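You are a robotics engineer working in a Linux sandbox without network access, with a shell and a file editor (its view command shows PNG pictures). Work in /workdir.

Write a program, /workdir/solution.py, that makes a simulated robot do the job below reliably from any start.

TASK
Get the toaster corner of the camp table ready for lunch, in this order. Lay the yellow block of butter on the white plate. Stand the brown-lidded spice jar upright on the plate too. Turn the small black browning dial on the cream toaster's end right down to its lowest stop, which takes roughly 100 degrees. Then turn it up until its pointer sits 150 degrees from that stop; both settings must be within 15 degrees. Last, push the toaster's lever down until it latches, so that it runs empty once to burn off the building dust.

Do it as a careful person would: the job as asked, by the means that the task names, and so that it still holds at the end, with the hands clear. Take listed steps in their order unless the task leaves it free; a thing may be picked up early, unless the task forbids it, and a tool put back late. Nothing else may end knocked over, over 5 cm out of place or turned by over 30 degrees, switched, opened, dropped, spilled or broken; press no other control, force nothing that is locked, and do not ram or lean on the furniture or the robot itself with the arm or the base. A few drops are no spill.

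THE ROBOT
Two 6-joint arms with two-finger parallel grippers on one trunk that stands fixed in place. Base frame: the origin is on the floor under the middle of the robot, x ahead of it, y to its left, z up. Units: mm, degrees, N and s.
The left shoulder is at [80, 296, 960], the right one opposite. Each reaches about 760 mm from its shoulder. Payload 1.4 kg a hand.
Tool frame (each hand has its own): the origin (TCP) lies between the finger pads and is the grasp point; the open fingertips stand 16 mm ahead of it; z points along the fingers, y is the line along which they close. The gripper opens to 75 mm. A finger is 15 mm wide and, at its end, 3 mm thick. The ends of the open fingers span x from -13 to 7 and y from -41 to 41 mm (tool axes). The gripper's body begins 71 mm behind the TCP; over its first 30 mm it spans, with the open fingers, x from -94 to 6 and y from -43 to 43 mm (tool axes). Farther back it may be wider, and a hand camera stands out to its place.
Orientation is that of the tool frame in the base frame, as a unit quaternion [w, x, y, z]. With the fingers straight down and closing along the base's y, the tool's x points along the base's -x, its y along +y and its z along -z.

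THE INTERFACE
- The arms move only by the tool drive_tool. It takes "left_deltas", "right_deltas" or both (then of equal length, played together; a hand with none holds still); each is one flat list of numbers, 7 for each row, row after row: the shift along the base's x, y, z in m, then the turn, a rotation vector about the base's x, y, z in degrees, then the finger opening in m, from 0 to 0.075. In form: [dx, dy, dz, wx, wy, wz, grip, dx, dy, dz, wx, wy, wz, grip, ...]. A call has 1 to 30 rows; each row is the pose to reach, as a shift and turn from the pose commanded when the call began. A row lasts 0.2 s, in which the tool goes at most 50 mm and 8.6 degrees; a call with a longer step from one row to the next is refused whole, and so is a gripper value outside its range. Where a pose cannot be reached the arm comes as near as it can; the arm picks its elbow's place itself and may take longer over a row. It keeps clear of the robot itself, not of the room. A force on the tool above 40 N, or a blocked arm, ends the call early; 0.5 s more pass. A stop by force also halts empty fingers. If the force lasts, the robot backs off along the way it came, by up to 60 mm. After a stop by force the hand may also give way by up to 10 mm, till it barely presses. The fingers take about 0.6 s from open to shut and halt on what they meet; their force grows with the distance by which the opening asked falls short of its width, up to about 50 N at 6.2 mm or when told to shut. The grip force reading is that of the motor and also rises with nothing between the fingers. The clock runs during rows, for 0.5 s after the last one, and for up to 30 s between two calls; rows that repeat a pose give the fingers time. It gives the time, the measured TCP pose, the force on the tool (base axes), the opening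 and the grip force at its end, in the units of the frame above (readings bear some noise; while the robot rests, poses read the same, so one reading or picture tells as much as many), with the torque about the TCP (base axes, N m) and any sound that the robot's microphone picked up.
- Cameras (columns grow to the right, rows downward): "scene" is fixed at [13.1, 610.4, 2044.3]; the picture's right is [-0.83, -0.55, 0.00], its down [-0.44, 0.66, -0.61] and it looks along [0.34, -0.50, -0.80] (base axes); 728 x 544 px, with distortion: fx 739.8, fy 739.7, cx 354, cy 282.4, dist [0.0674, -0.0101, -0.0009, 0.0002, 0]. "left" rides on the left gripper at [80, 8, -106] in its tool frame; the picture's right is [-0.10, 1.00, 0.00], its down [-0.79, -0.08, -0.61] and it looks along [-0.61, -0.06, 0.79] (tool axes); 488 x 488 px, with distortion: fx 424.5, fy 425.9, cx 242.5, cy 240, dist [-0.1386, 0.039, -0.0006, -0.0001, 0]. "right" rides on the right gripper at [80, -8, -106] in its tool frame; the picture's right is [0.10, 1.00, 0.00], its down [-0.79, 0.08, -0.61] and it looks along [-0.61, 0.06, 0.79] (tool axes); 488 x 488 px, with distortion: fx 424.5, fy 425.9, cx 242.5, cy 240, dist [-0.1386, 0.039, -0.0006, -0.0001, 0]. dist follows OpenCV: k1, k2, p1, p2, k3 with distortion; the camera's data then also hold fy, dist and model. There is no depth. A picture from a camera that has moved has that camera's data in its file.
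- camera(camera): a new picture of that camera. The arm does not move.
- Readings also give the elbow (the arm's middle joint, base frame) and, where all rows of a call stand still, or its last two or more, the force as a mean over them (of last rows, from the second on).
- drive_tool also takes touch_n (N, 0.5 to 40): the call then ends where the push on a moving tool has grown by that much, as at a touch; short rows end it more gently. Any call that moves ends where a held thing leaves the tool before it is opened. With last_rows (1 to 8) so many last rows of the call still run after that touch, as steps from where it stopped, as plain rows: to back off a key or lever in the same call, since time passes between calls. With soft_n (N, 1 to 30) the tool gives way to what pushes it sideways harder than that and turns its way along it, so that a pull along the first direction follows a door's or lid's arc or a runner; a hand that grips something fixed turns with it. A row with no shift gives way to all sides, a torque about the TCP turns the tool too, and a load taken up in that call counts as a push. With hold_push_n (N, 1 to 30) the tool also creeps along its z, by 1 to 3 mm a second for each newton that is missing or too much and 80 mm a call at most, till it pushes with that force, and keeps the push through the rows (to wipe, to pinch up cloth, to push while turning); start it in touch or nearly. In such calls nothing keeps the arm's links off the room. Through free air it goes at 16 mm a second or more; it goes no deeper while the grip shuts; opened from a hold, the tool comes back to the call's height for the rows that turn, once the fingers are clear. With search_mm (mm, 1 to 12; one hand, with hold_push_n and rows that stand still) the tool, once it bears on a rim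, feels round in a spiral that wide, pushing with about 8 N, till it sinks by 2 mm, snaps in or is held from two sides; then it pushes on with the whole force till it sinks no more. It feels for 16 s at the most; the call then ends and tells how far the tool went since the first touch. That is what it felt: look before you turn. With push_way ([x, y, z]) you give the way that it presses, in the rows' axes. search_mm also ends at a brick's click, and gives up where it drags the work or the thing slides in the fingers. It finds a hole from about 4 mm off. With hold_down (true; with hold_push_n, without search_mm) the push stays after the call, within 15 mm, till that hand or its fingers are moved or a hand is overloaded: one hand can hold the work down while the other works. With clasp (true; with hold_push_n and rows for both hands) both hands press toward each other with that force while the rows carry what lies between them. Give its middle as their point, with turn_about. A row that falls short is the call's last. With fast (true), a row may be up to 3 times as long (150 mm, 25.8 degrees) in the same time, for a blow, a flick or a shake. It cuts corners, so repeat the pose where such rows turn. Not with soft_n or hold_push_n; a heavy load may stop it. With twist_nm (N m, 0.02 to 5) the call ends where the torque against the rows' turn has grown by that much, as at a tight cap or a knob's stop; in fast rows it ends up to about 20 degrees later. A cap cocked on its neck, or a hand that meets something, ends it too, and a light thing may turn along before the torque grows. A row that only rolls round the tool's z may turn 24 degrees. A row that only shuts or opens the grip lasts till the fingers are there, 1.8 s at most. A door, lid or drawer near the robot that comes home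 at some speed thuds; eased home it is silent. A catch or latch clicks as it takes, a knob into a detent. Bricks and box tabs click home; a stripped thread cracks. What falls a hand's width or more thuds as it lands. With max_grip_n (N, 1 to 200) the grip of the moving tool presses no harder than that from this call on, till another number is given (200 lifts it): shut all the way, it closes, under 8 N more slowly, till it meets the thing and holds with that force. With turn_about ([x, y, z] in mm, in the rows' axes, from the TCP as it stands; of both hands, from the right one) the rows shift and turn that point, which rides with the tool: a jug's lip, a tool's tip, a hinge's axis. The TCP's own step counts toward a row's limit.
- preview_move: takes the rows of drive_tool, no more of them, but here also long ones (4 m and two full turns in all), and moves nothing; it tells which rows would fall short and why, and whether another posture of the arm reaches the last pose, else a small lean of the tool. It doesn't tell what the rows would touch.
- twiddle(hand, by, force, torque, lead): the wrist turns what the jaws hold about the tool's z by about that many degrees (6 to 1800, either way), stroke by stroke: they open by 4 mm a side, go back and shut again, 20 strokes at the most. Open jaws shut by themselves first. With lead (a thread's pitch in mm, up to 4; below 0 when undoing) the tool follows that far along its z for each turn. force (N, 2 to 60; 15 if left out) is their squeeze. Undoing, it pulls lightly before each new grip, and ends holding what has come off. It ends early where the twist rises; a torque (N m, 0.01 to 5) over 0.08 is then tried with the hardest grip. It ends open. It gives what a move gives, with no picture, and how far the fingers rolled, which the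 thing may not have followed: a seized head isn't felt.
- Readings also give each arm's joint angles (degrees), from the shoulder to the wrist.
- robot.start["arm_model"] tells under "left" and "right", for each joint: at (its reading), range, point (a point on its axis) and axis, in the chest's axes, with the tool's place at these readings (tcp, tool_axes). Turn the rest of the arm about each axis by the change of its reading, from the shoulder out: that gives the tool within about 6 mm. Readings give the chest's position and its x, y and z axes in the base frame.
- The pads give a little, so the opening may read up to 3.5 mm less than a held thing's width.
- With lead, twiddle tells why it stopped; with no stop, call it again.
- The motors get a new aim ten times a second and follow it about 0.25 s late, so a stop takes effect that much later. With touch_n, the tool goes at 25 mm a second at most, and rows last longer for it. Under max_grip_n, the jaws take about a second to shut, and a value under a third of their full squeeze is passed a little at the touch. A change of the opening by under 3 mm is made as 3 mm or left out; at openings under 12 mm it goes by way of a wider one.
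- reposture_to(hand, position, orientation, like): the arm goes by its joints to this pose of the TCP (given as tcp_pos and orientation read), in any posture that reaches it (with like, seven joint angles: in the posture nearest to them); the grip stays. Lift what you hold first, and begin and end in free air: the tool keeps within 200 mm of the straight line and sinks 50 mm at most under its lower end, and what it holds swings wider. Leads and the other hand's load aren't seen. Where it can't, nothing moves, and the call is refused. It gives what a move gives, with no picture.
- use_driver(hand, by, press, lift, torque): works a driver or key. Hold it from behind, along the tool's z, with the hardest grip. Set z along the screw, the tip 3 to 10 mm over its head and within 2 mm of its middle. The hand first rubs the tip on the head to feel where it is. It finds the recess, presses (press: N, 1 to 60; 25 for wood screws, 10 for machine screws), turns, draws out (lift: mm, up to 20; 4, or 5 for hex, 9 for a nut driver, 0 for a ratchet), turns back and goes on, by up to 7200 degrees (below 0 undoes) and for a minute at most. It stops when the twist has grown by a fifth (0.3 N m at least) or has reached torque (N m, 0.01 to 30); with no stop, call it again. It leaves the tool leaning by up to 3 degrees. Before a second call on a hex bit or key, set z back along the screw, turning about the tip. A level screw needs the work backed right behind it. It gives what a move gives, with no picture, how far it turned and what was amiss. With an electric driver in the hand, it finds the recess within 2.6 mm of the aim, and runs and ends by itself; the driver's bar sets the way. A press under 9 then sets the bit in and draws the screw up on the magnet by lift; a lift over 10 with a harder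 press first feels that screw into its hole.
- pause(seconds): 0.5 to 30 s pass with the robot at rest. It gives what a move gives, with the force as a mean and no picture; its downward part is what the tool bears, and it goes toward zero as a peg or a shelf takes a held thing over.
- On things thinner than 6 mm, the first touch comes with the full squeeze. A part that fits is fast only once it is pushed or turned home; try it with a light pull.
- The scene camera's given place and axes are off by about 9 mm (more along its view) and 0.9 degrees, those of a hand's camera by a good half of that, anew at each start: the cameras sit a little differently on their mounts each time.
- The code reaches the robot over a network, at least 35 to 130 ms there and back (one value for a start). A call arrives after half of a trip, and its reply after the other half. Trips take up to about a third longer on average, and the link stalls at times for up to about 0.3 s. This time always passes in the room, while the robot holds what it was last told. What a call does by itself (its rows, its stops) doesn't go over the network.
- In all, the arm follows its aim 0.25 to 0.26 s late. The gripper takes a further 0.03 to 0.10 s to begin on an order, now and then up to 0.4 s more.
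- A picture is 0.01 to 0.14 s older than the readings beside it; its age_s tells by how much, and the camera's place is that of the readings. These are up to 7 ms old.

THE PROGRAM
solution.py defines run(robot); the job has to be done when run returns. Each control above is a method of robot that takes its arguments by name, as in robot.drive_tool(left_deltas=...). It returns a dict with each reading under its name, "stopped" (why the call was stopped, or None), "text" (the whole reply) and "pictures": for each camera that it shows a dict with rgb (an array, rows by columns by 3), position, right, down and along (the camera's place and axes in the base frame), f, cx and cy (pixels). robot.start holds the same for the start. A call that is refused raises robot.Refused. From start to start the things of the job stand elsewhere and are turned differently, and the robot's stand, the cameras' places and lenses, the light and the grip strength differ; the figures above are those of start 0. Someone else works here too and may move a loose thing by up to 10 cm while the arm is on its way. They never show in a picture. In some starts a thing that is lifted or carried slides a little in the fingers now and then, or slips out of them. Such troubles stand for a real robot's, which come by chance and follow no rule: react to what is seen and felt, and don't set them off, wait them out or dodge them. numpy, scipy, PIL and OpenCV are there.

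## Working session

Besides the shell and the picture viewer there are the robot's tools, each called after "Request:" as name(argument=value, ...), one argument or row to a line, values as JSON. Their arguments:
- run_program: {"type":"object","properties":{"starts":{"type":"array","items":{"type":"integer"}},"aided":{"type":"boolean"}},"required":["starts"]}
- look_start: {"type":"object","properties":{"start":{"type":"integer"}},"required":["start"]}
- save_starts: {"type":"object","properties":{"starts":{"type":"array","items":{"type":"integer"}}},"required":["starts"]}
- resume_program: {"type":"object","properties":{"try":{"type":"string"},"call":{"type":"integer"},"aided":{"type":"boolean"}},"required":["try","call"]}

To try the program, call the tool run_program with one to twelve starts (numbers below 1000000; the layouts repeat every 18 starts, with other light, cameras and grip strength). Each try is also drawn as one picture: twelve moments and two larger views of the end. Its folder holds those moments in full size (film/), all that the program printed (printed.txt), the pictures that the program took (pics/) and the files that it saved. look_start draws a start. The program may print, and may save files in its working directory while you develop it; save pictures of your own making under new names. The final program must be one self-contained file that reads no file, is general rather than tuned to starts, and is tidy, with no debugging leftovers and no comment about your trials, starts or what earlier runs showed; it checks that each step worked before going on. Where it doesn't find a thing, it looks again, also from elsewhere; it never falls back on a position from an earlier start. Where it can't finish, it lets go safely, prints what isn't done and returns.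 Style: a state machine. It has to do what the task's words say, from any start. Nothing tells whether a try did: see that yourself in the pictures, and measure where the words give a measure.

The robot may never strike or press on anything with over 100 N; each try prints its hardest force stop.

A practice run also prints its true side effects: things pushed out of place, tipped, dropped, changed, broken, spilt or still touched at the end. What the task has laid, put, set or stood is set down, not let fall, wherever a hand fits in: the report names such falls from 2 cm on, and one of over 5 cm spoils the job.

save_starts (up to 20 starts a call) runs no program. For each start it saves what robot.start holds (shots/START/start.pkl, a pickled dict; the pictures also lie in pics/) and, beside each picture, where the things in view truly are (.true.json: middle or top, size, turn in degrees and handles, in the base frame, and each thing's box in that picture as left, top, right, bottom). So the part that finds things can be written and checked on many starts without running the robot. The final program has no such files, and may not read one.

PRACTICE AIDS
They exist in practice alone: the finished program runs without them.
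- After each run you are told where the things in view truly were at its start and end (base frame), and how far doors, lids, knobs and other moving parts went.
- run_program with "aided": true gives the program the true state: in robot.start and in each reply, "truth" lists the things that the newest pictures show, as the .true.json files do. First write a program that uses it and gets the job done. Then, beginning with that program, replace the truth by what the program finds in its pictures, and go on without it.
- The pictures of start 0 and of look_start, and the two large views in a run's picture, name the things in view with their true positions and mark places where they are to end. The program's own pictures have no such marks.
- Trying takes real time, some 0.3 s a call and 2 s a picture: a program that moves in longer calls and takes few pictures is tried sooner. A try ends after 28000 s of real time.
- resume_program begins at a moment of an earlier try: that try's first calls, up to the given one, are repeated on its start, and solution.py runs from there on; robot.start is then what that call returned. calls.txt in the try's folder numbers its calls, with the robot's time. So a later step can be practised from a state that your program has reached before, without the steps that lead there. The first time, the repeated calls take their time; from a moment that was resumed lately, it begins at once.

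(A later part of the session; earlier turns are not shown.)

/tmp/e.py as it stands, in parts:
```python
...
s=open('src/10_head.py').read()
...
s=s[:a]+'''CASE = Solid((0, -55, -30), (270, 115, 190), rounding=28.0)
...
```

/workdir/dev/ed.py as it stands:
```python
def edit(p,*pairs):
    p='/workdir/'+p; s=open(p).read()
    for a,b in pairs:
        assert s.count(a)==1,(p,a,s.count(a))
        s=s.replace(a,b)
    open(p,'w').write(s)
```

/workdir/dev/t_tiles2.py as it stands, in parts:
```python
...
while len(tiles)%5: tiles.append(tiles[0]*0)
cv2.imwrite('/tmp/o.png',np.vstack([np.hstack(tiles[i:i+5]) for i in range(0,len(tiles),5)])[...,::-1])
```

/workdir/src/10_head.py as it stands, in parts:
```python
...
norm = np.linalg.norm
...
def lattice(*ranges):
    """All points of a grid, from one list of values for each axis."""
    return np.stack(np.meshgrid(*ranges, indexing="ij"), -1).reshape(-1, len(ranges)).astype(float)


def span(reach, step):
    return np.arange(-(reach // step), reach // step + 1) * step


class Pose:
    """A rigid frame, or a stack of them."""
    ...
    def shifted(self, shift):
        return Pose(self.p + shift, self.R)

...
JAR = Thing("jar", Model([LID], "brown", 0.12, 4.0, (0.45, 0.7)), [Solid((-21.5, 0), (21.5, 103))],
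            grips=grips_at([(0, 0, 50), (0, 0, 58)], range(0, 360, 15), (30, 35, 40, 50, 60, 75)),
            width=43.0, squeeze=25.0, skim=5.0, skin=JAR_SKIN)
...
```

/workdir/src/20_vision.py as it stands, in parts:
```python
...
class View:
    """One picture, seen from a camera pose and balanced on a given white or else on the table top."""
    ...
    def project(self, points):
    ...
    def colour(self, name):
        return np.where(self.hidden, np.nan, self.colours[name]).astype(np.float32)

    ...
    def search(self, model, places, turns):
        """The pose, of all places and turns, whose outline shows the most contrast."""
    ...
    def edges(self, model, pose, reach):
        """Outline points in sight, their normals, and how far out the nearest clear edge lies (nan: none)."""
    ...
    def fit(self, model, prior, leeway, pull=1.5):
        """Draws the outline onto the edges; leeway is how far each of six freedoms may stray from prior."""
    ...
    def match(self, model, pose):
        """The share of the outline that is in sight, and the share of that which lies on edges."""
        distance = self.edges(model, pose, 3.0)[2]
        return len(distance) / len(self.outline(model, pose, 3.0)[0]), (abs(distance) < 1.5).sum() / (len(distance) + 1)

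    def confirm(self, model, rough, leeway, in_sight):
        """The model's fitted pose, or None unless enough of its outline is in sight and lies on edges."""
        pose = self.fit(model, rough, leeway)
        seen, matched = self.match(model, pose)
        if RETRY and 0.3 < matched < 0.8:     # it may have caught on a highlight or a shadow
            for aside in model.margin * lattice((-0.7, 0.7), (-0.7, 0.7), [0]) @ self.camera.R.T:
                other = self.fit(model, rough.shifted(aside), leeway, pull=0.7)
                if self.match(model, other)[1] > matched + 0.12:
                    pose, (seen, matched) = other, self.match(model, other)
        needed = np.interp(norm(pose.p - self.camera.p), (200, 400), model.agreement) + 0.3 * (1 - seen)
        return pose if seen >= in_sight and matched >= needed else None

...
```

```bash
cd /workdir && cat src/50_job.py
```

```text
# ---------------------------------------------------------------------------- the job

DIAL_TO_STOP, DIAL_SETTING = 100.0, 150.0
DIAL_SQUEEZE = 10.0
LEVER_DOUBLING = 60.0   # the lever pushes back twice as hard this far down as at the top
FELT_LAG = (52.0, 8.0)  # the most that the hand is left to trail its aim at rest, in mm and degrees
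MOST_TROUBLES = 7       # in a row, before the job is given up
MOST_STATES = 200


class Step(Enum):
    BUTTER = "butter laid on the plate"
    JAR = "spice jar stood on the plate"
    DIAL_DOWN = "dial turned down to its stop"
    DIAL_UP = "dial turned up by 150 degrees"
    LEVER = "lever latched"


class State(Enum):
    PARK = auto()
    ORIENT = auto()
    SURVEY = auto()
    INSPECT = auto()
    CHOOSE = auto()
    PICK = auto()
    CARRY = auto()
    REPLAN = auto()
    SET_DOWN = auto()
    REACH_DIAL = auto()
    DIAL_DOWN = auto()
    DIAL_UP = auto()
    REACH_LEVER = auto()
    PRESS_LEVER = auto()
    CHECK_LEVER = auto()
    RECOVER = auto()
    GIVE_UP = auto()
    END = auto()


class Job:
    """The state machine. Each state is a method that does one step, checks it and names the next state."""

    def __init__(self, robot):
        self.robot = robot
        self.arms = [Arm(robot, name) for name in SIDES]
        self.arm = self.arms[0]     # the arm at work
        self.world = {}             # the pose of each thing found
        self.places = WORK_AREA     # where things are sought
        self.scene_excess = 0.0     # how much too high the scene camera's given place is
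        self.todo = list(Step)
        self.troubles = 0
        self.after_parking = State.ORIENT
        self.transfer = None
        self.holding = False
        self.first_hold = None      # the fingers' gap and the imprint of the thing as it was gripped
        self.slides = 0
        self.strokes = None         # the hand's tilt and its range of swings at the dial
        self.stalls = 0             # strokes in a row that the dial did not follow
        self.dial_start = None      # the pointer's angle as it was found
        self.dial_stop = None       # and at the lowest stop
        self.push = None            # the hand's pose on top of the lever
        self.pushes = 0

    def run(self):
        state = State.PARK
        for _ in range(MOST_STATES):
            try:
                state = getattr(self, state.name.lower())()
            except (Trouble, self.robot.Refused) as trouble:
                print(f"{state.name}: {trouble}")
                self.troubles += 1
                state = State.RECOVER if self.troubles < MOST_TROUBLES else State.GIVE_UP
            if state is State.END:
                return
        self.give_up()

    def done(self, step):
        if step in self.todo:
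            self.todo.remove(step)
            self.troubles = 0
            print("done:", step.value)

    # ------------------------------------------------------------------------ looking

    def scene(self):
        picture = self.robot.camera(camera="scene")["pictures"]["scene"]
        view = View(picture, camera_of(picture).shifted(-self.scene_excess * Z))
        for arm in self.arms:
            view.hide(arm.bodies())
        return view

    def views(self, sought=()):
        """The scene camera's view and then, as more are asked for, the raised hands' views, tied to a known thing."""
        yield self.scene()
        for heading, arm in product((25, 40, 10), self.arms):
            arm.follow(joint_line(arm.joints, np.r_[heading, LOOKOUT[1:]]))
            view = arm.view()
            arm.follow(joint_line(arm.joints, PARKED))
            marks = [(model, self.world[thing]) for thing, model in ((PLATE, PLATE.model), (TOASTER, PANEL))
                     if thing in self.world and thing not in sought]
            if not marks or any(view.tie(*mark) for mark in marks):
                yield view

    def grounded(self, view, thing, seen):
        """The pose of a thing that was seen, moved along the line of sight onto the table or the plate."""
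        pose, middle = view.slid_to(TABLE_Z, thing.model, seen), [thing.model.middle]
        for _ in range(3 if thing.grips else 0):
            height = resting(self.world[PLATE], thing, pose)(middle)[0, 2] - thing.model.middle[2]
            pose = view.slid_to(height, thing.model, seen)
        return resting(self.world[PLATE], thing, pose) if thing.grips else pose

    def note(self, thing, pose):
        if thing in JARS:
            self.world = without(without(self.world, JAR), FALLEN_JAR)
        if thing is FALLEN_JAR and (pose * LYING).R[2, 2] > 0.7:
            thing, pose = JAR, pose * LYING
        self.world[thing] = pose
        if thing is TOASTER:
            self.world[LEVER] = pose

    def find(self, *things):
        """Looks for the things, in this order and from one place after another, until all are found."""
        missing = list(things)
        for view in self.views(missing):
            for thing in things:
                if thing is BUTTER and JAR in self.world:
                    view.hide([self.world[JAR](JAR.skin)])
                if thing in missing and (PLATE not in missing or not thing.grips):
                    seen = view.find_among(self.places, thing)
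                    if seen is not None:
                        self.note(thing, self.grounded(view, thing, seen))
                        missing.remove(thing)
            if not missing:
                return
        raise Trouble(f"the {missing[0].name} is nowhere in sight")

    def refind(self, view, thing, reach):
        """The pose of a thing within reach of where it was, or None."""
        seen = view.find_near(thing.model, self.world[thing], reach) if thing in self.world else None
        return seen and self.grounded(view, thing, seen)

    def sees_change(self):
        """Looks, with a thing in hand, whether any of the others has been moved."""
        view, held, changed = self.scene(), self.transfer.thing, False
        view.hide([(self.arm.pose * self.transfer.grip.inverse())(1.2 * held.skin)])
        for thing in (PLATE, JAR, BUTTER):
            pose = thing is not held and self.refind(view, thing, 110)
            if pose and norm(pose.p - self.world[thing].p) > 12:
                self.world[thing], changed = pose, True
        return changed

    def sight(self, thing, model, reach, leeway, yaws=(0,), tolerance=18.0):
        """Corrects the working arm's pose by a look at a thing. One that is far from its place has been moved."""
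        view, expected = self.arm.view(), self.world[thing]
        seen = view.find_near(model, expected, reach, leeway, yaws)
        if seen is None:
            raise Trouble(f"the {thing.name} is not in sight where it was")
        off = norm(seen([model.middle]) - expected([model.middle]))
        if off > tolerance + 6 * self.troubles:
            raise Trouble(f"the {thing.name} is {off:.0f} mm from where it was")
        self.arm.correct(seen, expected)
        return view, seen

    def approach(self, arm, pose):
        """Puts an arm to work and brings its open hand to a pose."""
        self.arm, arm.opening = arm, WIDE
        arm.travel(arm.solve(pose)[0], self.world)

    # ------------------------------------------------------------------------ getting one's bearings

    def park(self):
        """Draws both hands back from the table, clear of the things and out of the scene camera's way."""
        for arm in self.arms:
            if not self.world:
                arm.follow(joint_line(arm.joints, np.r_[arm.joints[0], PARKED[1:]], PARKED))
            elif abs(arm.joints - PARKED).max() > 6:
                arm.travel(PARKED, self.world)
        return self.after_parking

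    def orient(self):
        """Finds the toaster, which marks the furniture too, and ties each arm to it by a look at its end."""
        view, leeway = self.scene(), (40, 40, 40, 0.7, 0.7, 5)
        seen = view.find_among(self.places, TOASTER, leeway) or view.find_among(self.places, PLATE, leeway)
        if seen is not None:
            self.scene_excess += seen.p[2] - TABLE_Z
        self.find(TOASTER, PLATE)
        toaster = self.world[TABLE] = self.world[FURNITURE] = self.world[TOASTER]
        self.places = WORK_AREA[toaster.inverse()(WORK_AREA)[:, 0] > TABLE_EDGE]
        for arm in self.arms:
            shoulder = shoulder_of(arm.side)
            heading = bearing(toaster.p - shoulder)
            arm.error[:2] = self.arm.error[:2]
            self.approach(arm, Pose(shoulder + about(Z, heading) @ (370, 0, 120), pointing(heading, 62)))
            self.sight(TOASTER, TOASTER_END, 70, (40, 40, 20, 3, 3, 3), tolerance=90.0)
            arm.travel(PARKED, self.world)
        self.after_parking = State.SURVEY
        self.find(JAR)
        return State.SURVEY

    def survey(self):
        """Sees where everything is. From afar a fallen jar can pass for a standing one, so a moved one is inspected."""
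        self.find(TOASTER, PLATE, BUTTER)
        pose = self.refind(self.scene(), JAR, 25)
        if pose is None or (self.troubles > 1 and Step.JAR in self.todo):
            return State.INSPECT
        self.note(JAR, pose)
        return State.CHOOSE

    def inspect(self):
        """Seeks the jar from close above, where it seems to be and then all over, and sees how it stands or lies."""
        scene = self.scene()
        guesses = [(jar, scene.find_among(self.places, jar)) for jar in JARS]
        lids = [pose([jar.model.middle])[0] for jar, pose in guesses if pose]
        lids = lids or [self.world[jar]([jar.model.middle])[0] for jar in JARS if jar in self.world]
        spots = self.world[TABLE](lattice((-190, -100), (-140, 0, 140, 260), [30]))
        for spot in [np.mean(lids, axis=0), *spots] if lids else spots:
            self.approach(*plan_look(self.arms, self.world, spot))
            view = self.arm.view()
            self.park()
            for jar in JARS:
                seen = view.find_among(self.places, jar)
                if seen is not None and seen.p[2] > TABLE_Z - 18:   # lower still, it cannot be standing
                    self.note(jar, self.grounded(view, jar, seen))
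                    if JAR in self.world:
                        self.note(JAR, self.refind(scene, JAR, 30) or self.world[JAR])
                    return State.CHOOSE
        raise Trouble("the jar is nowhere in sight")

    def choose(self):
        """Decides by where the things are what is to be done next."""
        for thing, step in (FALLEN_JAR, Step.JAR), (BUTTER, Step.BUTTER), (JAR, Step.JAR):
            if thing in self.world:
                if self.is_served(thing):
                    self.done(step)
                    continue
                self.todo = [other for other in Step if other in self.todo or other is step]
                self.transfer = plan_next(self.arms, self.world, thing)
                if self.transfer is None:
                    raise Trouble(f"neither arm can take the {thing.name} where it belongs")
                return State.PICK
        return State.REACH_DIAL if Step.DIAL_UP in self.todo else State.REACH_LEVER

    def is_served(self, thing):
        """Whether it is in the plate's well; the butter has to leave room for the jar."""
        if thing is FALLEN_JAR or norm((self.world[thing].p - self.world[PLATE].p)[:2]) > WELL_RADIUS - 15:
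            return False
        return thing is JAR or self.is_served(JAR) or roomiest_spot(self.world)[1] > JAR.width / 2 + 5

    # ------------------------------------------------------------------------ the butter and the jar

    def pick(self):
        """Closes in on the thing by sight, grips it and lifts it."""
        arm, thing, grip = self.transfer.arm, self.transfer.thing, self.transfer.grip
        hand = self.world[thing] * grip
        leeway = (20, 20, 12, 2, 2, 6) if thing is BUTTER else (20, 20, 12, 0.3, 0.3, 0.1)
        self.approach(arm, hand.backed(HOVER))
        self.sight(thing, thing.model, 45, leeway, (-8, 0, 8) if thing is BUTTER else (0,))
        arm.settle(hand.backed(HOVER - 10), within=5.0)
        arm.settle(hand.backed(30), within=3.5, pace=10.0)
        self.sight(thing, thing.model, 12, leeway, tolerance=12.0)
        arm.settle(hand, pace=10.0)
        arm.set_fingers(0.0, thing.squeeze)
        if abs(arm.gap - thing.width) > 7:
            raise Trouble(f"the {thing.name} is not gripped: the fingers are {arm.gap:.0f} mm apart")
        self.holding, self.transfer.grip = True, squared(thing, grip).shifted((arm.pose.p - hand.p) * Z)
        self.first_hold = arm.gap, arm.imprint(thing.marking)
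        arm.glide(arm.pose.shifted(thing.skim * Z), pace=2.0)
        self.check_hold()
        return State.REPLAN if self.sees_change() else State.CARRY

    def check_hold(self):
        if self.arm.gap < EMPTY_GAP:
            raise Trouble(f"the {self.transfer.thing.name} has slipped out of the fingers")

    def has_slid(self):
        """Whether the thing lies otherwise in the fingers than when it was gripped."""
        self.check_hold()
        gap, imprint = self.first_hold
        now = np.pad(self.arm.imprint(self.transfer.thing.marking), ((150, 150), (10, 10)))
        pixels = abs(cv2.matchTemplate(now, imprint, cv2.TM_CCORR).max(1).argmax() - 150)
        return gap - self.arm.gap > 2.5 or pixels > 25 + 8 * self.slides

    def carry(self):
        """Carries the thing to just above its goal, keeping it low so that a slip does little harm."""
        arm, thing, grip, goal = self.arm, self.transfer.thing, self.transfer.grip, self.transfer.goal
        _, low, high = carry_way(arm, self.world, thing, grip, arm.pose * grip.inverse(), goal)
        if len(low.p) > 1:
            arm.glide(*low[1:] * grip)
            self.check_hold()
            if self.sees_change():
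                return State.REPLAN
        arm.settle(high[0] * grip, within=4.0, pace=10.0, most_lag=np.inf)
        if self.has_slid():
            self.slides += 1
            return self.break_off("it has slid in the fingers")
        arm.glide(*high[1:] * grip, goal.shifted(min(thing.skim + 10, 20) * Z) * grip)
        self.check_hold()
        return State.REPLAN if self.sees_change() else State.SET_DOWN

    def replan(self):
        """Finds a new goal for the thing in hand: where it belongs, if it is its turn, or else on the table."""
        thing, grip = self.transfer.thing, self.transfer.grip
        world = {**self.world, thing: raised(thing, self.arm.pose * grip.inverse(), CARRY_HEIGHT)}
        plan = None
        for goals in (proper_goals, table_goals) if thing is not JAR or self.is_served(BUTTER) else (table_goals,):
            if rating_of(plan) < ROOM_GOOD:
                plan = plan_transfer([self.arm], world, thing, grip[None], *goals(world, thing)) or plan
        if plan is None:
            return self.break_off("there is no way on")
        self.transfer = plan
        return State.CARRY

    def break_off(self, reason):
        """Has the thing in hand set down where it is, to be taken anew."""
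        thing = self.transfer.thing
        print(f"the {thing.name} is set down again: {reason}")
        self.transfer.goal = raised(thing, self.arm.pose * self.transfer.grip.inverse(), 0.0)
        return State.SET_DOWN

    def set_down(self):
        """Lowers the thing until it stands, lets go and backs off."""
        arm, hand = self.arm, self.transfer.goal * self.transfer.grip
        self.lower(hand)
        self.note(self.transfer.thing, self.transfer.goal)
        arm.set_fingers(WIDE)
        self.holding = False
        arm.glide(arm.pose.backed(30).shifted(4 * Z), hand.backed(HOVER), pace=10.0)
        return State.PARK

    def lower(self, over):
        """Lowers the hand through a pose until what it holds stops sinking."""
        heights = [self.arm.pose.p[2]]
        for _ in range(30):
            self.arm.glide(over.shifted((heights[-1] - 7.5 - over.p[2]) * Z), pace=4.0)
            self.check_hold()
            heights.append(self.arm.pose.p[2])
            if len(heights) > 2 and heights[-3] - heights[-1] < 4.5:
                return
        raise Trouble("the held thing meets no ground")

    # ------------------------------------------------------------------------ the dial

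    def reach_dial(self):
        """Brings the open fingers before the dial."""
        plan = plan_strokes(self.arms, self.world)
        if plan is None:
            raise Trouble("neither arm reaches the dial")
        arm, tilt, low, high = plan
        self.strokes, self.stalls = (tilt, low, high), 0
        hand = dial_hold(self.world[TOASTER], tilt, (low + high) / 2)
        self.approach(arm, hand.backed(HOVER))
        self.sight(TOASTER, PANEL, 35, (20, 20, 12, 2, 2, 2), tolerance=25.0)
        arm.opening = DIAL_OPENING
        arm.settle(hand.backed(25), pace=10.0)
        return State.DIAL_DOWN if Step.DIAL_DOWN in self.todo else State.DIAL_UP

    def dial_down(self):
        """Turns the dial down, stroke by stroke, until its pointer no longer follows the hand."""
        pointer = self.read_dial()
        if self.dial_start is None:
            self.dial_start = pointer
        for _ in range(16):
            left = DIAL_TO_STOP + wrap(pointer - self.dial_start)
            pointer = self.stroke(-max(left + 5, 14))
            if self.stalls >= (1 if left < 15 else 3):
                self.dial_stop, self.stalls = pointer, 0
                self.done(Step.DIAL_DOWN)
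                return State.DIAL_UP
        raise Trouble("the dial does not come to its stop")

    def dial_up(self):
        """Turns the dial up until its pointer is at the setting."""
        pointer = self.read_dial()
        for _ in range(18):
            wanted = wrap(self.dial_stop + DIAL_SETTING - pointer)
            if abs(wanted) < 5:
                self.arm.back_off(HOVER)
                self.done(Step.DIAL_UP)
                return State.PARK
            pointer = self.stroke(wanted + 2 * np.sign(wanted))
        raise Trouble("the dial does not come to its setting")

    def read_dial(self):
        view, seen = self.sight(TOASTER, PANEL, 12, (8, 8, 8, 1.5, 1, 1), tolerance=14.0)
        pointer = view.pointer(seen)
        if pointer is None:
            raise Trouble("the dial's pointer is not in sight")
        return pointer

    def stroke(self, wanted):
        """Grips the dial, harder after a stall, turns it by up to this much, lets go and reads the pointer."""
        arm, toaster = self.arm, self.world[TOASTER]
        tilt, low, high = self.strokes
        made = np.clip(wanted, low - high, high - low)
        start, end = (low + high - made) / 2, (low + high + made) / 2
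        swing = bearing((toaster.R.T @ arm.pose.R)[1:, 1])
        arm.glide(*dial_hold(toaster, tilt, np.linspace(swing, start, 5)[1:]).shifted(-5 * toaster.R[:, 0]))
        before = self.read_dial()
        arm.settle(dial_hold(toaster, tilt, start), within=1.7)
        arm.set_fingers(0.0, DIAL_SQUEEZE * min(1 + self.stalls, 3))
        if abs(arm.gap - DIAL_WIDTH) > 5:
            raise Trouble(f"the dial is not gripped: the fingers are {arm.gap:.0f} mm apart")
        arm.glide(*dial_hold(toaster, tilt, np.linspace(start, end, 7)[1:]))
        arm.set_fingers(DIAL_OPENING)
        after = self.read_dial()
        self.stalls = self.stalls + 1 if wrap(after - before) / made < 0.3 else 0
        return after

    # ------------------------------------------------------------------------ the lever

    def reach_lever(self):
        """Brings the shut fingertips over the lever's knob."""
        plan = plan_push(self.arms, self.world)
        if plan is None:
            raise Trouble("neither arm reaches the lever")
        arm, look, self.push = plan
        self.approach(arm, look)
        self.sight(TOASTER, TOASTER_END, 35, (20, 20, 12, 2, 2, 2), tolerance=25.0)
        arm.opening = 0.0
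        arm.settle(self.push.shifted(12 * Z).backed(30), within=4.0, max_grip_n=200)
        arm.settle(self.push.shifted(10 * Z), within=2.5, pace=8.0)
        return State.PRESS_LEVER

    def press_lever(self):
        """Feels how hard the lever pushes back, then takes it down in one stroke that allows for the joints' give."""
        arm, hand = self.arm, self.push
        self.after_parking = State.CHECK_LEVER
        free, depth = arm.strain, -10.0
        for _ in range(14):
            arm.glide(hand.shifted(-(depth + 12) * Z), pace=6.0)
            depth, load = hand.p[2] - arm.pose.p[2], arm.strain - free
            if depth > 30 or (norm(arm.lag.reshape(2, 3), axis=1) > FELT_LAG).any():
                break
        down, up = np.linspace(depth, LEVER_TRAVEL, 15)[1:], np.linspace(LEVER_TRAVEL, 38, 9)[1:]
        loads = (LEVER_DOUBLING + down) / (LEVER_DOUBLING + max(depth, 0)) * 1.2 ** self.pushes
        loads = np.r_[loads, loads[-1] * np.r_[np.linspace(1.05, 1.3, 6), 1.3, 1.3, np.linspace(1.1, 0, 8)]]
        depths = np.r_[down, np.full(8, LEVER_TRAVEL), up]
        self.pushes += 1
        arm.follow(arm.solve(hand.shifted(-np.outer(depths, Z)))[0], more_strain=np.outer(loads - 1, load))
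        arm.glide(hand.shifted(8 * Z))
        arm.back_off(HOVER)
        arm.opening = WIDE
        return State.PARK

    def check_lever(self):
        """Sees, with the hands clear, whether the lever has stayed down."""
        for view in self.views():
            up, down = (view.find_near(LEVER.model, self.world[LEVER].shifted(-depth * Z), 15, (8, 8, 4, 0.3, 0.3, 0.3))
                        for depth in (0, LEVER_TRAVEL))
            if down and not up:
                self.done(Step.LEVER)
                return State.END
            if up and not down:
                self.after_parking = State.SURVEY
                raise Trouble("the lever has come up again")
        raise Trouble("the lever is nowhere in sight")

    # ------------------------------------------------------------------------ when something goes wrong

    def recover(self):
        """Finds a place for what is still held; otherwise lets go, backs off and starts afresh."""
        self.holding = self.holding and self.arm.gap > EMPTY_GAP
        if self.holding:
            return State.REPLAN
        self.arm.set_fingers(WIDE)
        self.arm.back_off(HOVER)
        return State.PARK

    def give_up(self):
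        """Sets down what is held, takes the hands clear and tells what is left."""
        with suppress(Trouble, self.robot.Refused):
            if self.holding:
                self.lower(self.arm.pose)
        self.holding = False
        with suppress(Trouble, self.robot.Refused):
            self.recover()
            self.park()
        print("not done:", "; ".join(step.value for step in self.todo))
        return State.END


def run(robot):
    Job(robot).run()
```

```bash
cd /workdir && cat dev/rec.py dev/ed.py dev/common.py dev/t_retry.py dev/t_cams.py dev/t_scene.py; ls runs | tail -30; ls shots | head -100 | tr '\n' ' '
```

```text
# ======================================================================= practice recorder
import pickle, time, traceback
np.set_printoptions(precision=1, suppress=True, linewidth=200)
LOG, NOTES = [], []
def note(*a): NOTES.append(f"[{len(LOG)}] " + " ".join(str(x) for x in a))
class Rec:
    def __init__(s, robot):
        s._r = robot; s.start = robot.start; s.Refused = robot.Refused
        if "left" not in (s.start.get("pictures") or {}) or "left_opening" not in s.start:
            s.start = dict(robot.pause(seconds=0.5)); s.start["pictures"] = {h: robot.camera(camera=h)["pictures"][h] for h in SIDES}
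    def __getattr__(s, name):
        f = getattr(s._r, name)
        def call(**kw):
            r = f(**kw); LOG.append(dict(call=name, kw=kw, reply=r)); return r
        return call
def _wrap(cls, name, after=None, before=None):
    f = getattr(cls, name)
    def g(self, *a, **k):
        pre = before(self, *a, **k) if before else None
        try: r = f(self, *a, **k)
        except Trouble as t:
            note("TROUBLE in", name, t); raise
        if after: after(self, r, pre, *a, **k)
        return r
    setattr(cls, name, g)
def _follow(s, r, pre, path, *a, **k):
    q = np.atleast_2d(path)[-1]; off = forward(s.side, q).step_to(s.read); h = s.name; R = s.reply
    LOG[-1].update(arm=h, want=q, aim=s.aim, slack=s.slack, error=s.error.copy())
    snd = [l for l in R["text"].split("\n") if "sound" in l.lower() or "click" in l.lower() or "thud" in l.lower()]
    note(f" {h[0]} t{R['time']:.0f} n{len(np.atleast_2d(path))} at", s.pose.p.round(), "off", off, "dq", q - pre, "strain", s.strain, "F", np.round(R[h + "_wrist_force"]), "gap", s.gap, R[h + "_finger_force"], *snd)
_wrap(Arm, "follow", _follow, lambda s, *a, **k: s.joints)
def _view(s, r, pre):
    LOG[-1].update(arm=s.name, camera=(r.camera.p, r.camera.R), gap=s.gap)
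    if pre is None and s.mount is not None: note("  mount", s.name, s.given_mount.step_to(s.mount))
_wrap(Arm, "view", _view, lambda s: s.mount)
_wrap(Arm, "correct", lambda s, r, pre, *a: note("  correct", s.name, "by", s.error - pre, "error", s.error), lambda s, *a: s.error.copy())
def _locate(s, r, pre, model, *a, **k):
    if LOG: LOG[-1].setdefault("fits", []).append((model.parts, model.colour, model.contrast, r and (r.p, r.R), (s.camera.p, s.camera.R), s.hidden)); LOG[-1]['white'] = s.white
    note("  locate", model.colour, len(model.parts), r and (r.p.round(1), round(float(r.yaw), 1), np.round(s.match(model, r), 2).tolist()))
_wrap(View, "confirm", _locate)
_wrap(View, "pointer", lambda s, r, pre, *a: note("  pointer", r))
for _s in State:
    if hasattr(Job, _s.name.lower()): _wrap(Job, _s.name.lower(), before=lambda s, n=_s.name: note("==", n, *(() if n != "PICK" else (s.transfer.thing.name, s.transfer.arm.name, round(s.transfer.rating), "goal", s.transfer.goal.p))))
def _held(arm, tag):
    arm.view(); LOG[-1].update(held=tag, hand=(arm.pose.p, arm.pose.R), grip=(JOB.transfer.grip.p, JOB.transfer.grip.R), thing=JOB.transfer.thing.name)
    T = LOG[-1]["reply"].get("truth") or []
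    if isinstance(T, dict): T = T.get("things") or sum((v if isinstance(v, list) else v.get("things", []) for v in T.values()), [])
    for t in T:
        if t["name"] == {"butter": "butter", "jar": "lid", "fallen jar": "lid"}[JOB.transfer.thing.name]:
            note("  HELD", tag, t["name"], "centre-tcp", np.array(t["centre"]) - arm.pose.p, "tilt", t["tilt"], "foot", t["foot_top_z"], "box", t.get("box"), "gap", arm.gap)
_wrap(Job, 'set_down', before=lambda s: _held(s.arm, "carried"))
_wrap(Job, 'carry', before=lambda s: _held(s.arm, "lifted"))
_wrap(Job, 'lower', lambda s, *a, **k: _held(s.arm, "lowered"))
_wrap(Arm, 'set_fingers', lambda s, r, pre, opening, squeeze=200, **k: opening == 0 and squeeze in (BUTTER.squeeze, JAR.squeeze) and _held(s, "gripped"))
def run(robot):
    global JOB
    job = JOB = Job(Rec(robot))
    try: globals().get("experiment", Job.run)(job)
    except Exception: print(traceback.format_exc()); note(traceback.format_exc())
    finally:
        open("notes.txt", "w").write("\n".join(NOTES) + "\n"); pickle.dump(LOG, open("log.pkl", "wb")); pickle.dump(job.robot.start, open("start.pkl", "wb"))
def edit(p,*pairs):
    p='/workdir/'+p; s=open(p).read()
    for a,b in pairs:
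        assert s.count(a)==1,(p,a,s.count(a))
        s=s.replace(a,b)
    open(p,'w').write(s)
import sys,pickle,json,time,glob
exec(''.join(open(f).read() for f in sorted(glob.glob('/workdir/src/*.py')) if f.split('/')[-1][:2]<=__import__('os').environ.get('UPTO','99')))
np.set_printoptions(precision=1,suppress=True,linewidth=220)
class Fake:
    def __init__(s,n): s.start=pickle.load(open(f'/workdir/shots/{n}/start.pkl','rb'))
    class Refused(Exception): pass
def true_world(s):
    T={t['name']:t for t in json.load(open(f'/workdir/shots/{s}/pics/000_scene.true.json'))['things']}
    f=lambda c,y=0: Pose((c[0],c[1],880),about(Z,float(y)))
    t=f(np.array(T['toaster lever']['handles'][0])+[14.3,-30,0])
    return {TABLE:t,FURNITURE:t,TOASTER:t,LEVER:t,PLATE:f(T['dinner plate']['centre']),BUTTER:f(T['butter']['centre'],T['butter']['yaw']),JAR:f(T['lid']['centre'])}
exec(open('/workdir/dev/common.py').read())
rng=np.random.default_rng(0); n=0; ch=0
MODELS={('brown',1):JAR.model,('yellow',1):BUTTER.model,('bright',1):PLATE.model}
for f in sorted(glob.glob('runs/02[35]_start*/log.pkl')+glob.glob('runs/03[01]_start*/log.pkl')):
    L=pickle.load(open(f,'rb'))
    if 'start36' in f or 'start33' in f: continue
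    for i,e in enumerate(L):
        if e['call']!='camera': continue
        for parts,col,con,pose,cam,hid in e.get('fits',[]):
            m=MODELS.get((col,len(parts)))
            if m is None or pose is None or parts[0].shape!=m.parts[0].shape or abs(parts[0]-m.parts[0]).max()>1: continue
            pic=e['reply']['pictures'][e['kw']['camera']]; v=View(pic,Pose(*cam),e['white']); v.hidden=hid; P=Pose(*pose)
            if v.match(m,P)[1]>=0.8: continue
            r=norm(P.p-v.camera.p); n+=1; lee=ROUGHLY if r>400 else (20,20,12,.3,.3,.1) if col=='brown' else (20,20,12,2,2,6)
            E=Pose((554,-65,880)) if 'start40' in f and col=='brown' else P
            res=[]
            for RETRY in (0,1): res.append(v.find_near(m,E.shifted([2,-2,1]),20,lee))
            a,b=res
            if (a is None)!=(b is None) or (a and norm(a.p-b.p)>1.5): print(f[5:-8],i+1,col,round(r),a and (a.p,round(v.match(m,a)[1],2)),b and (b.p,round(v.match(m,b)[1],2)),flush=True)
print(n)
import pickle,numpy as np,os,glob
rows=[]
for s in sorted(map(int,os.listdir('shots'))):
    p=pickle.load(open(f'shots/{s}/start.pkl','rb'))['pictures']['scene']; c=np.array(p['position']); d=c-[500,0,880]
    rows.append((round(np.degrees(np.arcsin(d[2]/np.linalg.norm(d)))),s,round(np.linalg.norm(d)),round(np.degrees(np.arctan2(d[1],d[0]))),round(p['f'])))
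rows.sort(); print(len(rows)); print(' '.join(f"{s}:e{e},r{r},a{a},f{f};" for e,s,r,a,f in rows[:30])); print([r[0] for r in rows])
exec(open('/workdir/dev/common.py').read())
WORLDS={s:true_world(s) for s in range(18)}
for s in map(int,sys.argv[1:]):
    pic=Fake(s).start['pictures']['scene']; v=View(pic,camera_of(pic)); w=WORLDS[s%18]; out=[]
    p=v.find_among(WORK_AREA,TOASTER,(30,30,40,.7,.7,5)); dz=p.p[2]-880 if p else 0; v.camera=v.camera.shifted(-dz*Z); ref=None
    for th in (TOASTER,PLATE,BUTTER,JAR):
        p=v.find_among(WORK_AREA[WORK_AREA[:,0]>w[TABLE].p[0]-290],th)
        if p is None: out.append(th.name[:3]+' NONE'); continue
        m=v.match(th.model,p); p=v.slid_to(880,th.model,p); e=(p.p-w[th].p)[:2]
        if ref is None: ref=e; e2=e
        else: e2=e-ref
        out.append(f"{th.name[:3]} {norm(e2):2.0f} {m[0]:.1f}/{m[1]:.2f}")
    print(s,np.round(pic['position']).astype(int),f'dz{dz:.0f}',' | '.join(out),flush=True)
025_start24
025_start25
025_start26
025_start27
025_start28
025_start29
029_start108
029_start118
029_start119
029_start136
029_start141
029_start149
029_start158
029_start27
030_start118
030_start136
030_start149
030_start27
031_start30
031_start31
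031_start32
031_start33
031_start34
031_start35
031_start36
031_start37
031_start38
031_start39
031_start40
031_start41
0 1 10 100 101 102 103 104 105 106 107 108 109 11 110 111 112 113 114 115 116 117 118 119 12 120 121 122 123 124 125 126 127 128 129 13 130 131 132 133 134 135 136 137 138 139 14 140 141 142 143 144 145 146 147 148 149 15 150 151 152 153 154 155 156 157 158 16 17 19 2 20 27 3 4 42 43 44 45 46 47 48 49 5 50 51 52 53 54 55 56 57 58 59 6 60 61 62 63 64 
```

```bash
cd /workdir && cat dev/t_look.py dev/t_anchor.py dev/x_look.py dev/replay.py dev/overlay.py; diff -r /tmp/src_before_glint src
```

```text
exec(open('/workdir/dev/common.py').read())
S=[27,149,118,119,136,158,108,141]
tiles=[]
for s in S:
    L=pickle.load(open(f'runs/029_start{s}/log.pkl','rb'))
    e=[e for e in L if e.get('tag')=='scene'][0]
    pic=e['reply']['pictures']['scene']; im=np.ascontiguousarray(pic['rgb']).astype(np.uint8).copy()
    cv2.putText(im,str(s),(5,25),0,0.9,(255,0,255),2); tiles.append(im)
    v=View(pic,camera_of(pic)); w=true_world(s%18); out=[]
    p=v.find_among(WORK_AREA,TOASTER,(30,30,40,.7,.7,5)); dz=p.p[2]-880 if p else 0; v.camera=v.camera.shifted(-dz*Z); ref=None
    for th in (TOASTER,PLATE,BUTTER,JAR):
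        p=v.find_among(WORK_AREA[WORK_AREA[:,0]>w[TABLE].p[0]-290],th)
        if p is None: out.append(th.name[:3]+' NONE'); continue
        m=v.match(th.model,p); p=v.slid_to(880,th.model,p); e=(p.p-w[th].p)[:2]
        out.append(f"{th.name[:3]} {e} {m[0]:.1f}/{m[1]:.2f}")
    print(s,np.round(pic['position']).astype(int),f'dz{dz:.0f}',' | '.join(out),flush=True)
M=np.vstack([np.hstack(tiles[i:i+2]) for i in range(0,4,2)]); cv2.imwrite('/tmp/a.png',M[...,::-1])
M=np.vstack([np.hstack(tiles[i:i+2]) for i in range(4,8,2)]); cv2.imwrite('/tmp/b.png',M[...,::-1])
exec(open('/workdir/dev/common.py').read())
END=Thing("end",TOASTER_END,[],yaws=(-6,0,6))
def tie(self, model, pose):
    for reach in (70, 20, 10):
        seen = self.find_near(model, pose, reach, (40, 40, 25, 4, 4, 3))
        if seen is None: return False
        self.camera = pose * seen.inverse() * self.camera
    return True
for s in [27,149,118,119,136,158,108,141]:
    L=pickle.load(open(f'runs/029_start{s}/log.pkl','rb')); w=true_world(s%18)
    start=pickle.load(open(f'runs/029_start{s}/start.pkl','rb'))
    class R: pass
    R.start=start
    for arm in SIDES:
        a=Arm(R,arm)
        for e in L:
            if e.get('tag') in ('A','C') and e['arm']==arm:
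                R.camera=lambda camera: e['reply']
                v=a.view(); out=[]
                cam0=v.camera
                for marks,things in (([(PLATE,PLATE.model)],((END,TOASTER),(TOASTER,TOASTER))),([(TOASTER,PANEL)],[(PLATE,PLATE)]),([(TOASTER,PANEL),(PLATE,PLATE.model)],((BUTTER,BUTTER),(JAR,JAR),(END,TOASTER)))):
                    v.camera=cam0; o=''
                    for mark,model in marks: o+=mark.name[0].upper() if tie(v,model,w[mark]) else '-'
                    for th,key in things:
                        p=v.find_among(WORK_AREA[WORK_AREA[:,0]>w[TABLE].p[0]-275],th)
                        if p is None: o+=f' {th.name[:3]}    --'; continue
                        q=v.slid_to(880,th.model,p); o+=f" {th.name[:3]} {norm((q.p-w[key].p)[:2]):2.0f},{norm((p.p-w[key].p)[:2]):2.0f}"
                        if key is TOASTER: o+=f"/{p.yaw:2.0f}"
                    out.append(o)
                print(s,arm[0],e['tag'],' | '.join(out),flush=True)

def experiment(job):
    job.park(); job.scene(); LOG[-1]["tag"] = "scene"
    T = {t["name"]: t for t in LOG[-1]["reply"]["truth"]}
    a = T.get("toaster lever"); 
    t = Pose((a["centre"][0] - 104.7, a["centre"][1] - 30, 880)) if a else Pose((666, -30, 880))
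    print(t.p)
    job.world = {TABLE: t, FURNITURE: t, TOASTER: t, LEVER: t, JAR: Pose((*T["lid"]["centre"][:2], 880))}
    for arm in job.arms:
        shoulder = shoulder_of(arm.side); heading = bearing(t.p - shoulder); h = arm.side * heading
        for tag, q in (("A", np.r_[25, LOOKOUT[1:]]), ("B", np.r_[h, -12, 84, 87, 90, 0]), ("C", np.r_[h, -28, 96, 87, 90, 0])):
            arm.travel(q, job.world); arm.view(); LOG[-1]["tag"] = tag
        job.approach(arm, Pose(shoulder + about(Z, heading) @ (370, 0, 120), pointing(heading, 62)))
        arm.view(); LOG[-1]["tag"] = "O"
        arm.travel(PARKED, job.world)
exec(open('/workdir/dev/t_plan.py').read().split("if __name__")[0])
import os
class Stop(BaseException): pass
class Replay:
    class Refused(Exception): pass
    def __init__(s,run,upto):
        s.L=pickle.load(open(f'/workdir/runs/{run}/log.pkl','rb')); s.i=0; s.upto=upto
        f=f'/workdir/runs/{run}/start.pkl'
        s.start=pickle.load(open(f if os.path.exists(f) else f"/workdir/shots/{run.split('start')[1]}/start.pkl",'rb'))
    def __getattr__(s,name):
        def call(**kw):
            if s.i>=s.upto: raise Stop()
            e=s.L[s.i]; s.i+=1
            assert e['call']==name,(s.i,name,e['call'])
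            return e['reply']
        return call
def replay(run,upto,state=None):
    """Runs until call upto has been answered and then, if given, until that state begins."""
    job=Job(Replay(run,upto))
    if state:
        f=getattr(job,state)
        def g():
            if job.robot.i>=upto: raise Stop()
            return f()
        setattr(job,state,g)
    try: job.run()
    except Stop: pass
    return job
exec(open('/workdir/dev/common.py').read())
# overlay.py RUN OUT calls... : pictures with the fitted outlines
L=pickle.load(open(sys.argv[1]+'/log.pkl','rb')); tiles=[]
for i in map(int,sys.argv[3:]):
    e=L[i-1]; pic=list(e['reply']['pictures'].values())[0]; S=2 if pic['rgb'].shape[1]<600 else 2
    im=cv2.resize(np.ascontiguousarray(pic['rgb']).astype(np.uint8),None,fx=S,fy=S,interpolation=cv2.INTER_CUBIC)
    for parts,col,con,pose,cam,hid in e.get('fits',[]):
        v=View(pic,Pose(*cam),e.get('white')); v.hidden=hid
        for c in cv2.findContours(cv2.resize(hid,None,fx=S,fy=S),cv2.RETR_LIST,cv2.CHAIN_APPROX_SIMPLE)[0]: cv2.polylines(im,[c],True,(0,0,255),1)
        if pose:
            m=Model(parts,col,con,3); P=Pose(*pose); pts,n,d=v.edges(m,P,3.0)
            for q,dd in zip(v.project(P(pts)),d): cv2.circle(im,tuple(((q+0.5)*S).astype(int)),1,(0,255,0) if abs(dd)<1.5 else (255,0,0),-1)
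    cv2.putText(im,str(i),(5,25),0,0.9,(255,0,255),2); tiles.append(im)
h=max(t.shape[0] for t in tiles); w=max(t.shape[1] for t in tiles); n=min(len(tiles),int(__import__('os').environ.get('COLS',2)))
M=np.zeros((h*((len(tiles)+n-1)//n),w*n,3),np.uint8)
for k,t in enumerate(tiles): M[k//n*h:k//n*h+t.shape[0],k%n*w:k%n*w+t.shape[1]]=t
f=min(1,1500/M.shape[1]); cv2.imwrite(sys.argv[2],cv2.resize(M,None,fx=f,fy=f,interpolation=cv2.INTER_AREA)[...,::-1])
diff -r /tmp/src_before_glint/20_vision.py src/20_vision.py
111c111
<     def fit(self, model, prior, leeway):
---
>     def fit(self, model, prior, leeway, pull=1.5):
115c115
<         for reach in np.round(np.linspace(max(1.5 * model.margin * scale, 4), 3, 6)):
---
>         for reach in np.round(np.linspace(max(pull * model.margin * scale, 4), 3, 6)):
136a137,141
>         if RETRY and 0.3 < matched < 0.8:     # it may have caught on a highlight or a shadow
>             for aside in model.margin * lattice((-0.7, 0.7), (-0.7, 0.7), [0]) @ self.camera.R.T:
>                 other = self.fit(model, rough.shifted(aside), leeway, pull=0.7)
>                 if self.match(model, other)[1] > matched + 0.12:
>                     pose, (seen, matched) = other, self.match(model, other)
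```

```bash
cd /workdir && sed -i 's/if RETRY and 0.3 < matched < 0.8:/if 0.3 < matched < 0.8:/' src/20_vision.py && cat > dev/t_glint.py <<'EOF'
exec(open('/workdir/dev/common.py').read())
L=pickle.load(open('runs/031_start40/log.pkl','rb'))
tiles=[]
for i in (53,62,77,92):
    e=L[i-1]
    for parts,col,con,pose,cam,hid in e['fits']:
        pic=e['reply']['pictures'][e['kw']['camera']]; v=View(pic,Pose(*cam),e['white']); v.hidden=hid; P=Pose(*pose)
        m=JAR.model; c=v.project(P([m.middle]))[0].astype(int)
        a=np.ascontiguousarray(pic['rgb']).astype(np.uint8); b=np.clip(np.nan_to_num(v.colour('brown'))*600+60,0,255).astype(np.uint8)
        row=[]
        for im in (a,np.dstack([b]*3)):
            im=cv2.resize(cv2.getRectSubPix(im,(180,180),tuple(map(float,c))),None,fx=2,fy=2,interpolation=cv2.INTER_CUBIC)
            pts,n,d=v.edges(m,P,3.0)
            for q,dd in zip(v.project(P(pts)),d): cv2.circle(im,tuple(((q-c+90)*2).astype(int)),1,(0,255,0) if abs(dd)<1.5 else (255,0,0),-1)
            row.append(im)
        tiles.append(np.vstack(row)); print(i,P.p,norm(P.p-v.camera.p),v.match(m,P))
cv2.imwrite('/tmp/o.png',np.hstack(tiles)[...,::-1])
EOF
python3 dev/t_glint.py
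```

```text
53 [566.1 -29.9 873.3] 255.45695017359392 (1.0, np.float64(0.7142857142857143))
62 [565.7 -30.4 873.3] 253.09951996784815 (1.0, np.float64(0.71875))
77 [564.  -31.3 873.5] 254.50452593396886 (1.0, np.float64(0.7301587301587301))
92 [567.7 -28.2 873.3] 255.97106493454112 (1.0, np.float64(0.7301587301587301))
```

View /tmp/o.png

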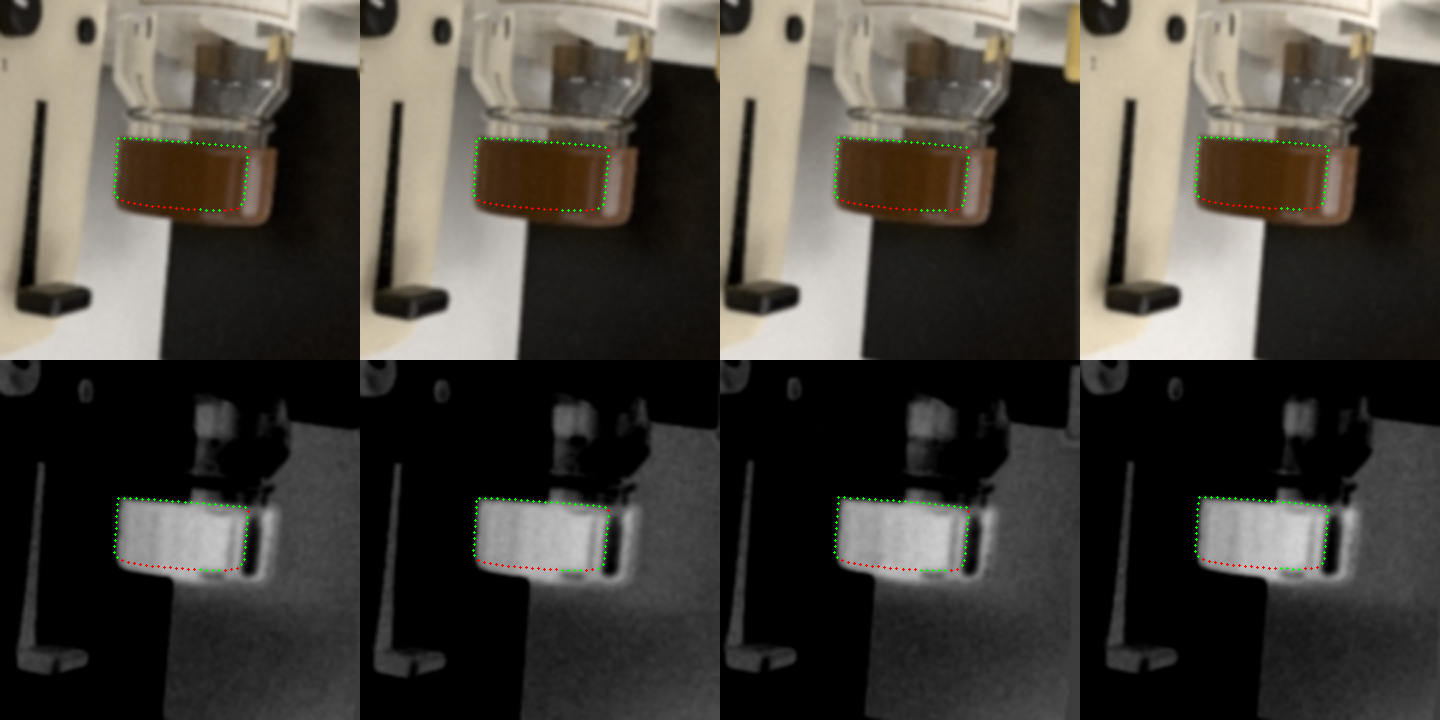

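```bash
cd /workdir && cat > dev/t_glint2.py <<'EOF'
exec(open('/workdir/dev/common.py').read())
L=pickle.load(open('runs/031_start40/log.pkl','rb'))
m=JAR.model; lee=(20,20,12,.3,.3,.1)
for i in (53,62,77,92):
    e=L[i-1]
    for parts,col,con,pose,cam,hid in e['fits']:
        pic=e['reply']['pictures'][e['kw']['camera']]; v=View(pic,Pose(*cam),e['white']); v.hidden=hid
        E=Pose((554,-65,880)); reach=45
        across = span(reach, max(0.7 * m.margin, reach / 25))
        rough = v.search(m, E.p + lattice(across, across, [0]) @ v.camera.R.T, [np.eye(3)])
        print(i,'rough',rough.p)
        for pull in (0.4,0.7):
            print('  pull',pull,[ (tuple(s[:2].tolist()), round(float(v.match(m,v.fit(m,rough.shifted(4*s@v.camera.R.T),lee,pull))[1]),2)) for s in lattice((-1,0,1),(-1,0,1),[0])])
EOF
python3 dev/t_glint2.py
```

```text
53 rough [552.4 -63.2 871.5]
  pull 0.4 [((-1.0, -1.0), 0.33), ((-1.0, 0.0), 0.63), ((-1.0, 1.0), 0.63), ((0.0, -1.0), 0.23), ((0.0, 0.0), 0.92), ((0.0, 1.0), 0.3), ((1.0, -1.0), 0.39), ((1.0, 0.0), 0.92), ((1.0, 1.0), 0.31)]
  pull 0.7 [((-1.0, -1.0), 0.32), ((-1.0, 0.0), 0.63), ((-1.0, 1.0), 0.63), ((0.0, -1.0), 0.35), ((0.0, 0.0), 0.92), ((0.0, 1.0), 0.92), ((1.0, -1.0), 0.39), ((1.0, 0.0), 0.92), ((1.0, 1.0), 0.92)]
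62 rough [552.4 -63.2 871.5]
  pull 0.4 [((-1.0, -1.0), 0.33), ((-1.0, 0.0), 0.58), ((-1.0, 1.0), 0.6), ((0.0, -1.0), 0.37), ((0.0, 0.0), 0.95), ((0.0, 1.0), 0.6), ((1.0, -1.0), 0.38), ((1.0, 0.0), 0.95), ((1.0, 1.0), 0.95)]
  pull 0.7 [((-1.0, -1.0), 0.33), ((-1.0, 0.0), 0.57), ((-1.0, 1.0), 0.59), ((0.0, -1.0), 0.38), ((0.0, 0.0), 0.57), ((0.0, 1.0), 0.95), ((1.0, -1.0), 0.38), ((1.0, 0.0), 0.95), ((1.0, 1.0), 0.95)]
77 rough [552.1 -63.5 874.2]
  pull 0.4 [((-1.0, -1.0), 0.64), ((-1.0, 0.0), 0.63), ((-1.0, 1.0), 0.09), ((0.0, -1.0), 0.33), ((0.0, 0.0), 0.91), ((0.0, 1.0), 0.19), ((1.0, -1.0), 0.47), ((1.0, 0.0), 0.91), ((1.0, 1.0), 0.28)]
  pull 0.7 [((-1.0, -1.0), 0.63), ((-1.0, 0.0), 0.63), ((-1.0, 1.0), 0.09), ((0.0, -1.0), 0.63), ((0.0, 0.0), 0.91), ((0.0, 1.0), 0.28), ((1.0, -1.0), 0.47), ((1.0, 0.0), 0.91), ((1.0, 1.0), 0.28)]
92 rough [552.5 -63.1 871.5]
  pull 0.4 [((-1.0, -1.0), 0.33), ((-1.0, 0.0), 0.61), ((-1.0, 1.0), 0.61), ((0.0, -1.0), 0.34), ((0.0, 0.0), 0.93), ((0.0, 1.0), 0.3), ((1.0, -1.0), 0.34), ((1.0, 0.0), 0.93), ((1.0, 1.0), 0.3)]
  pull 0.7 [((-1.0, -1.0), 0.33), ((-1.0, 0.0), 0.61), ((-1.0, 1.0), 0.61), ((0.0, -1.0), 0.16), ((0.0, 0.0), 0.93), ((0.0, 1.0), 0.95), ((1.0, -1.0), 0.34), ((1.0, 0.0), 0.95), ((1.0, 1.0), 0.93)]
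```

```bash
cd /workdir && python3 - <<'EOF'
exec(open('dev/ed.py').read())
edit('src/20_vision.py',
('''        pose = self.fit(model, rough, leeway)
        seen, matched = self.match(model, pose)
        if 0.3 < matched < 0.8:     # it may have caught on a highlight or a shadow
            for aside in model.margin * lattice((-0.7, 0.7), (-0.7, 0.7), [0]) @ self.camera.R.T:
                other = self.fit(model, rough.shifted(aside), leeway, pull=0.7)
                if self.match(model, other)[1] > matched + 0.12:
                    pose, (seen, matched) = other, self.match(model, other)
''','''        wide, narrow = (self.fit(model, rough, leeway, pull) for pull in (1.5, 0.4))    # a highlight can mislead the first
        pose = narrow if self.match(model, narrow)[1] > self.match(model, wide)[1] + GAIN else wide
        seen, matched = self.match(model, pose)
'''))
EOF
sed -e 's/if v.match(m,P)\[1\]>=0.8: continue/if v.match(m,P)[1]>=0.9: continue/' -e 's/for RETRY in (0,1)/for GAIN in (9,0.1)/' dev/t_retry.py > dev/t_retry2.py; time python3 dev/t_retry2.py
```

```text
031_start40 77 brown 255 (array([564.2, -30.8, 873.5]), np.float64(0.73)) (array([549.3, -62.1, 872.7]), np.float64(0.91))
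249
real	0m26.499s
user	0m20.996s
sys	0m2.173s
```

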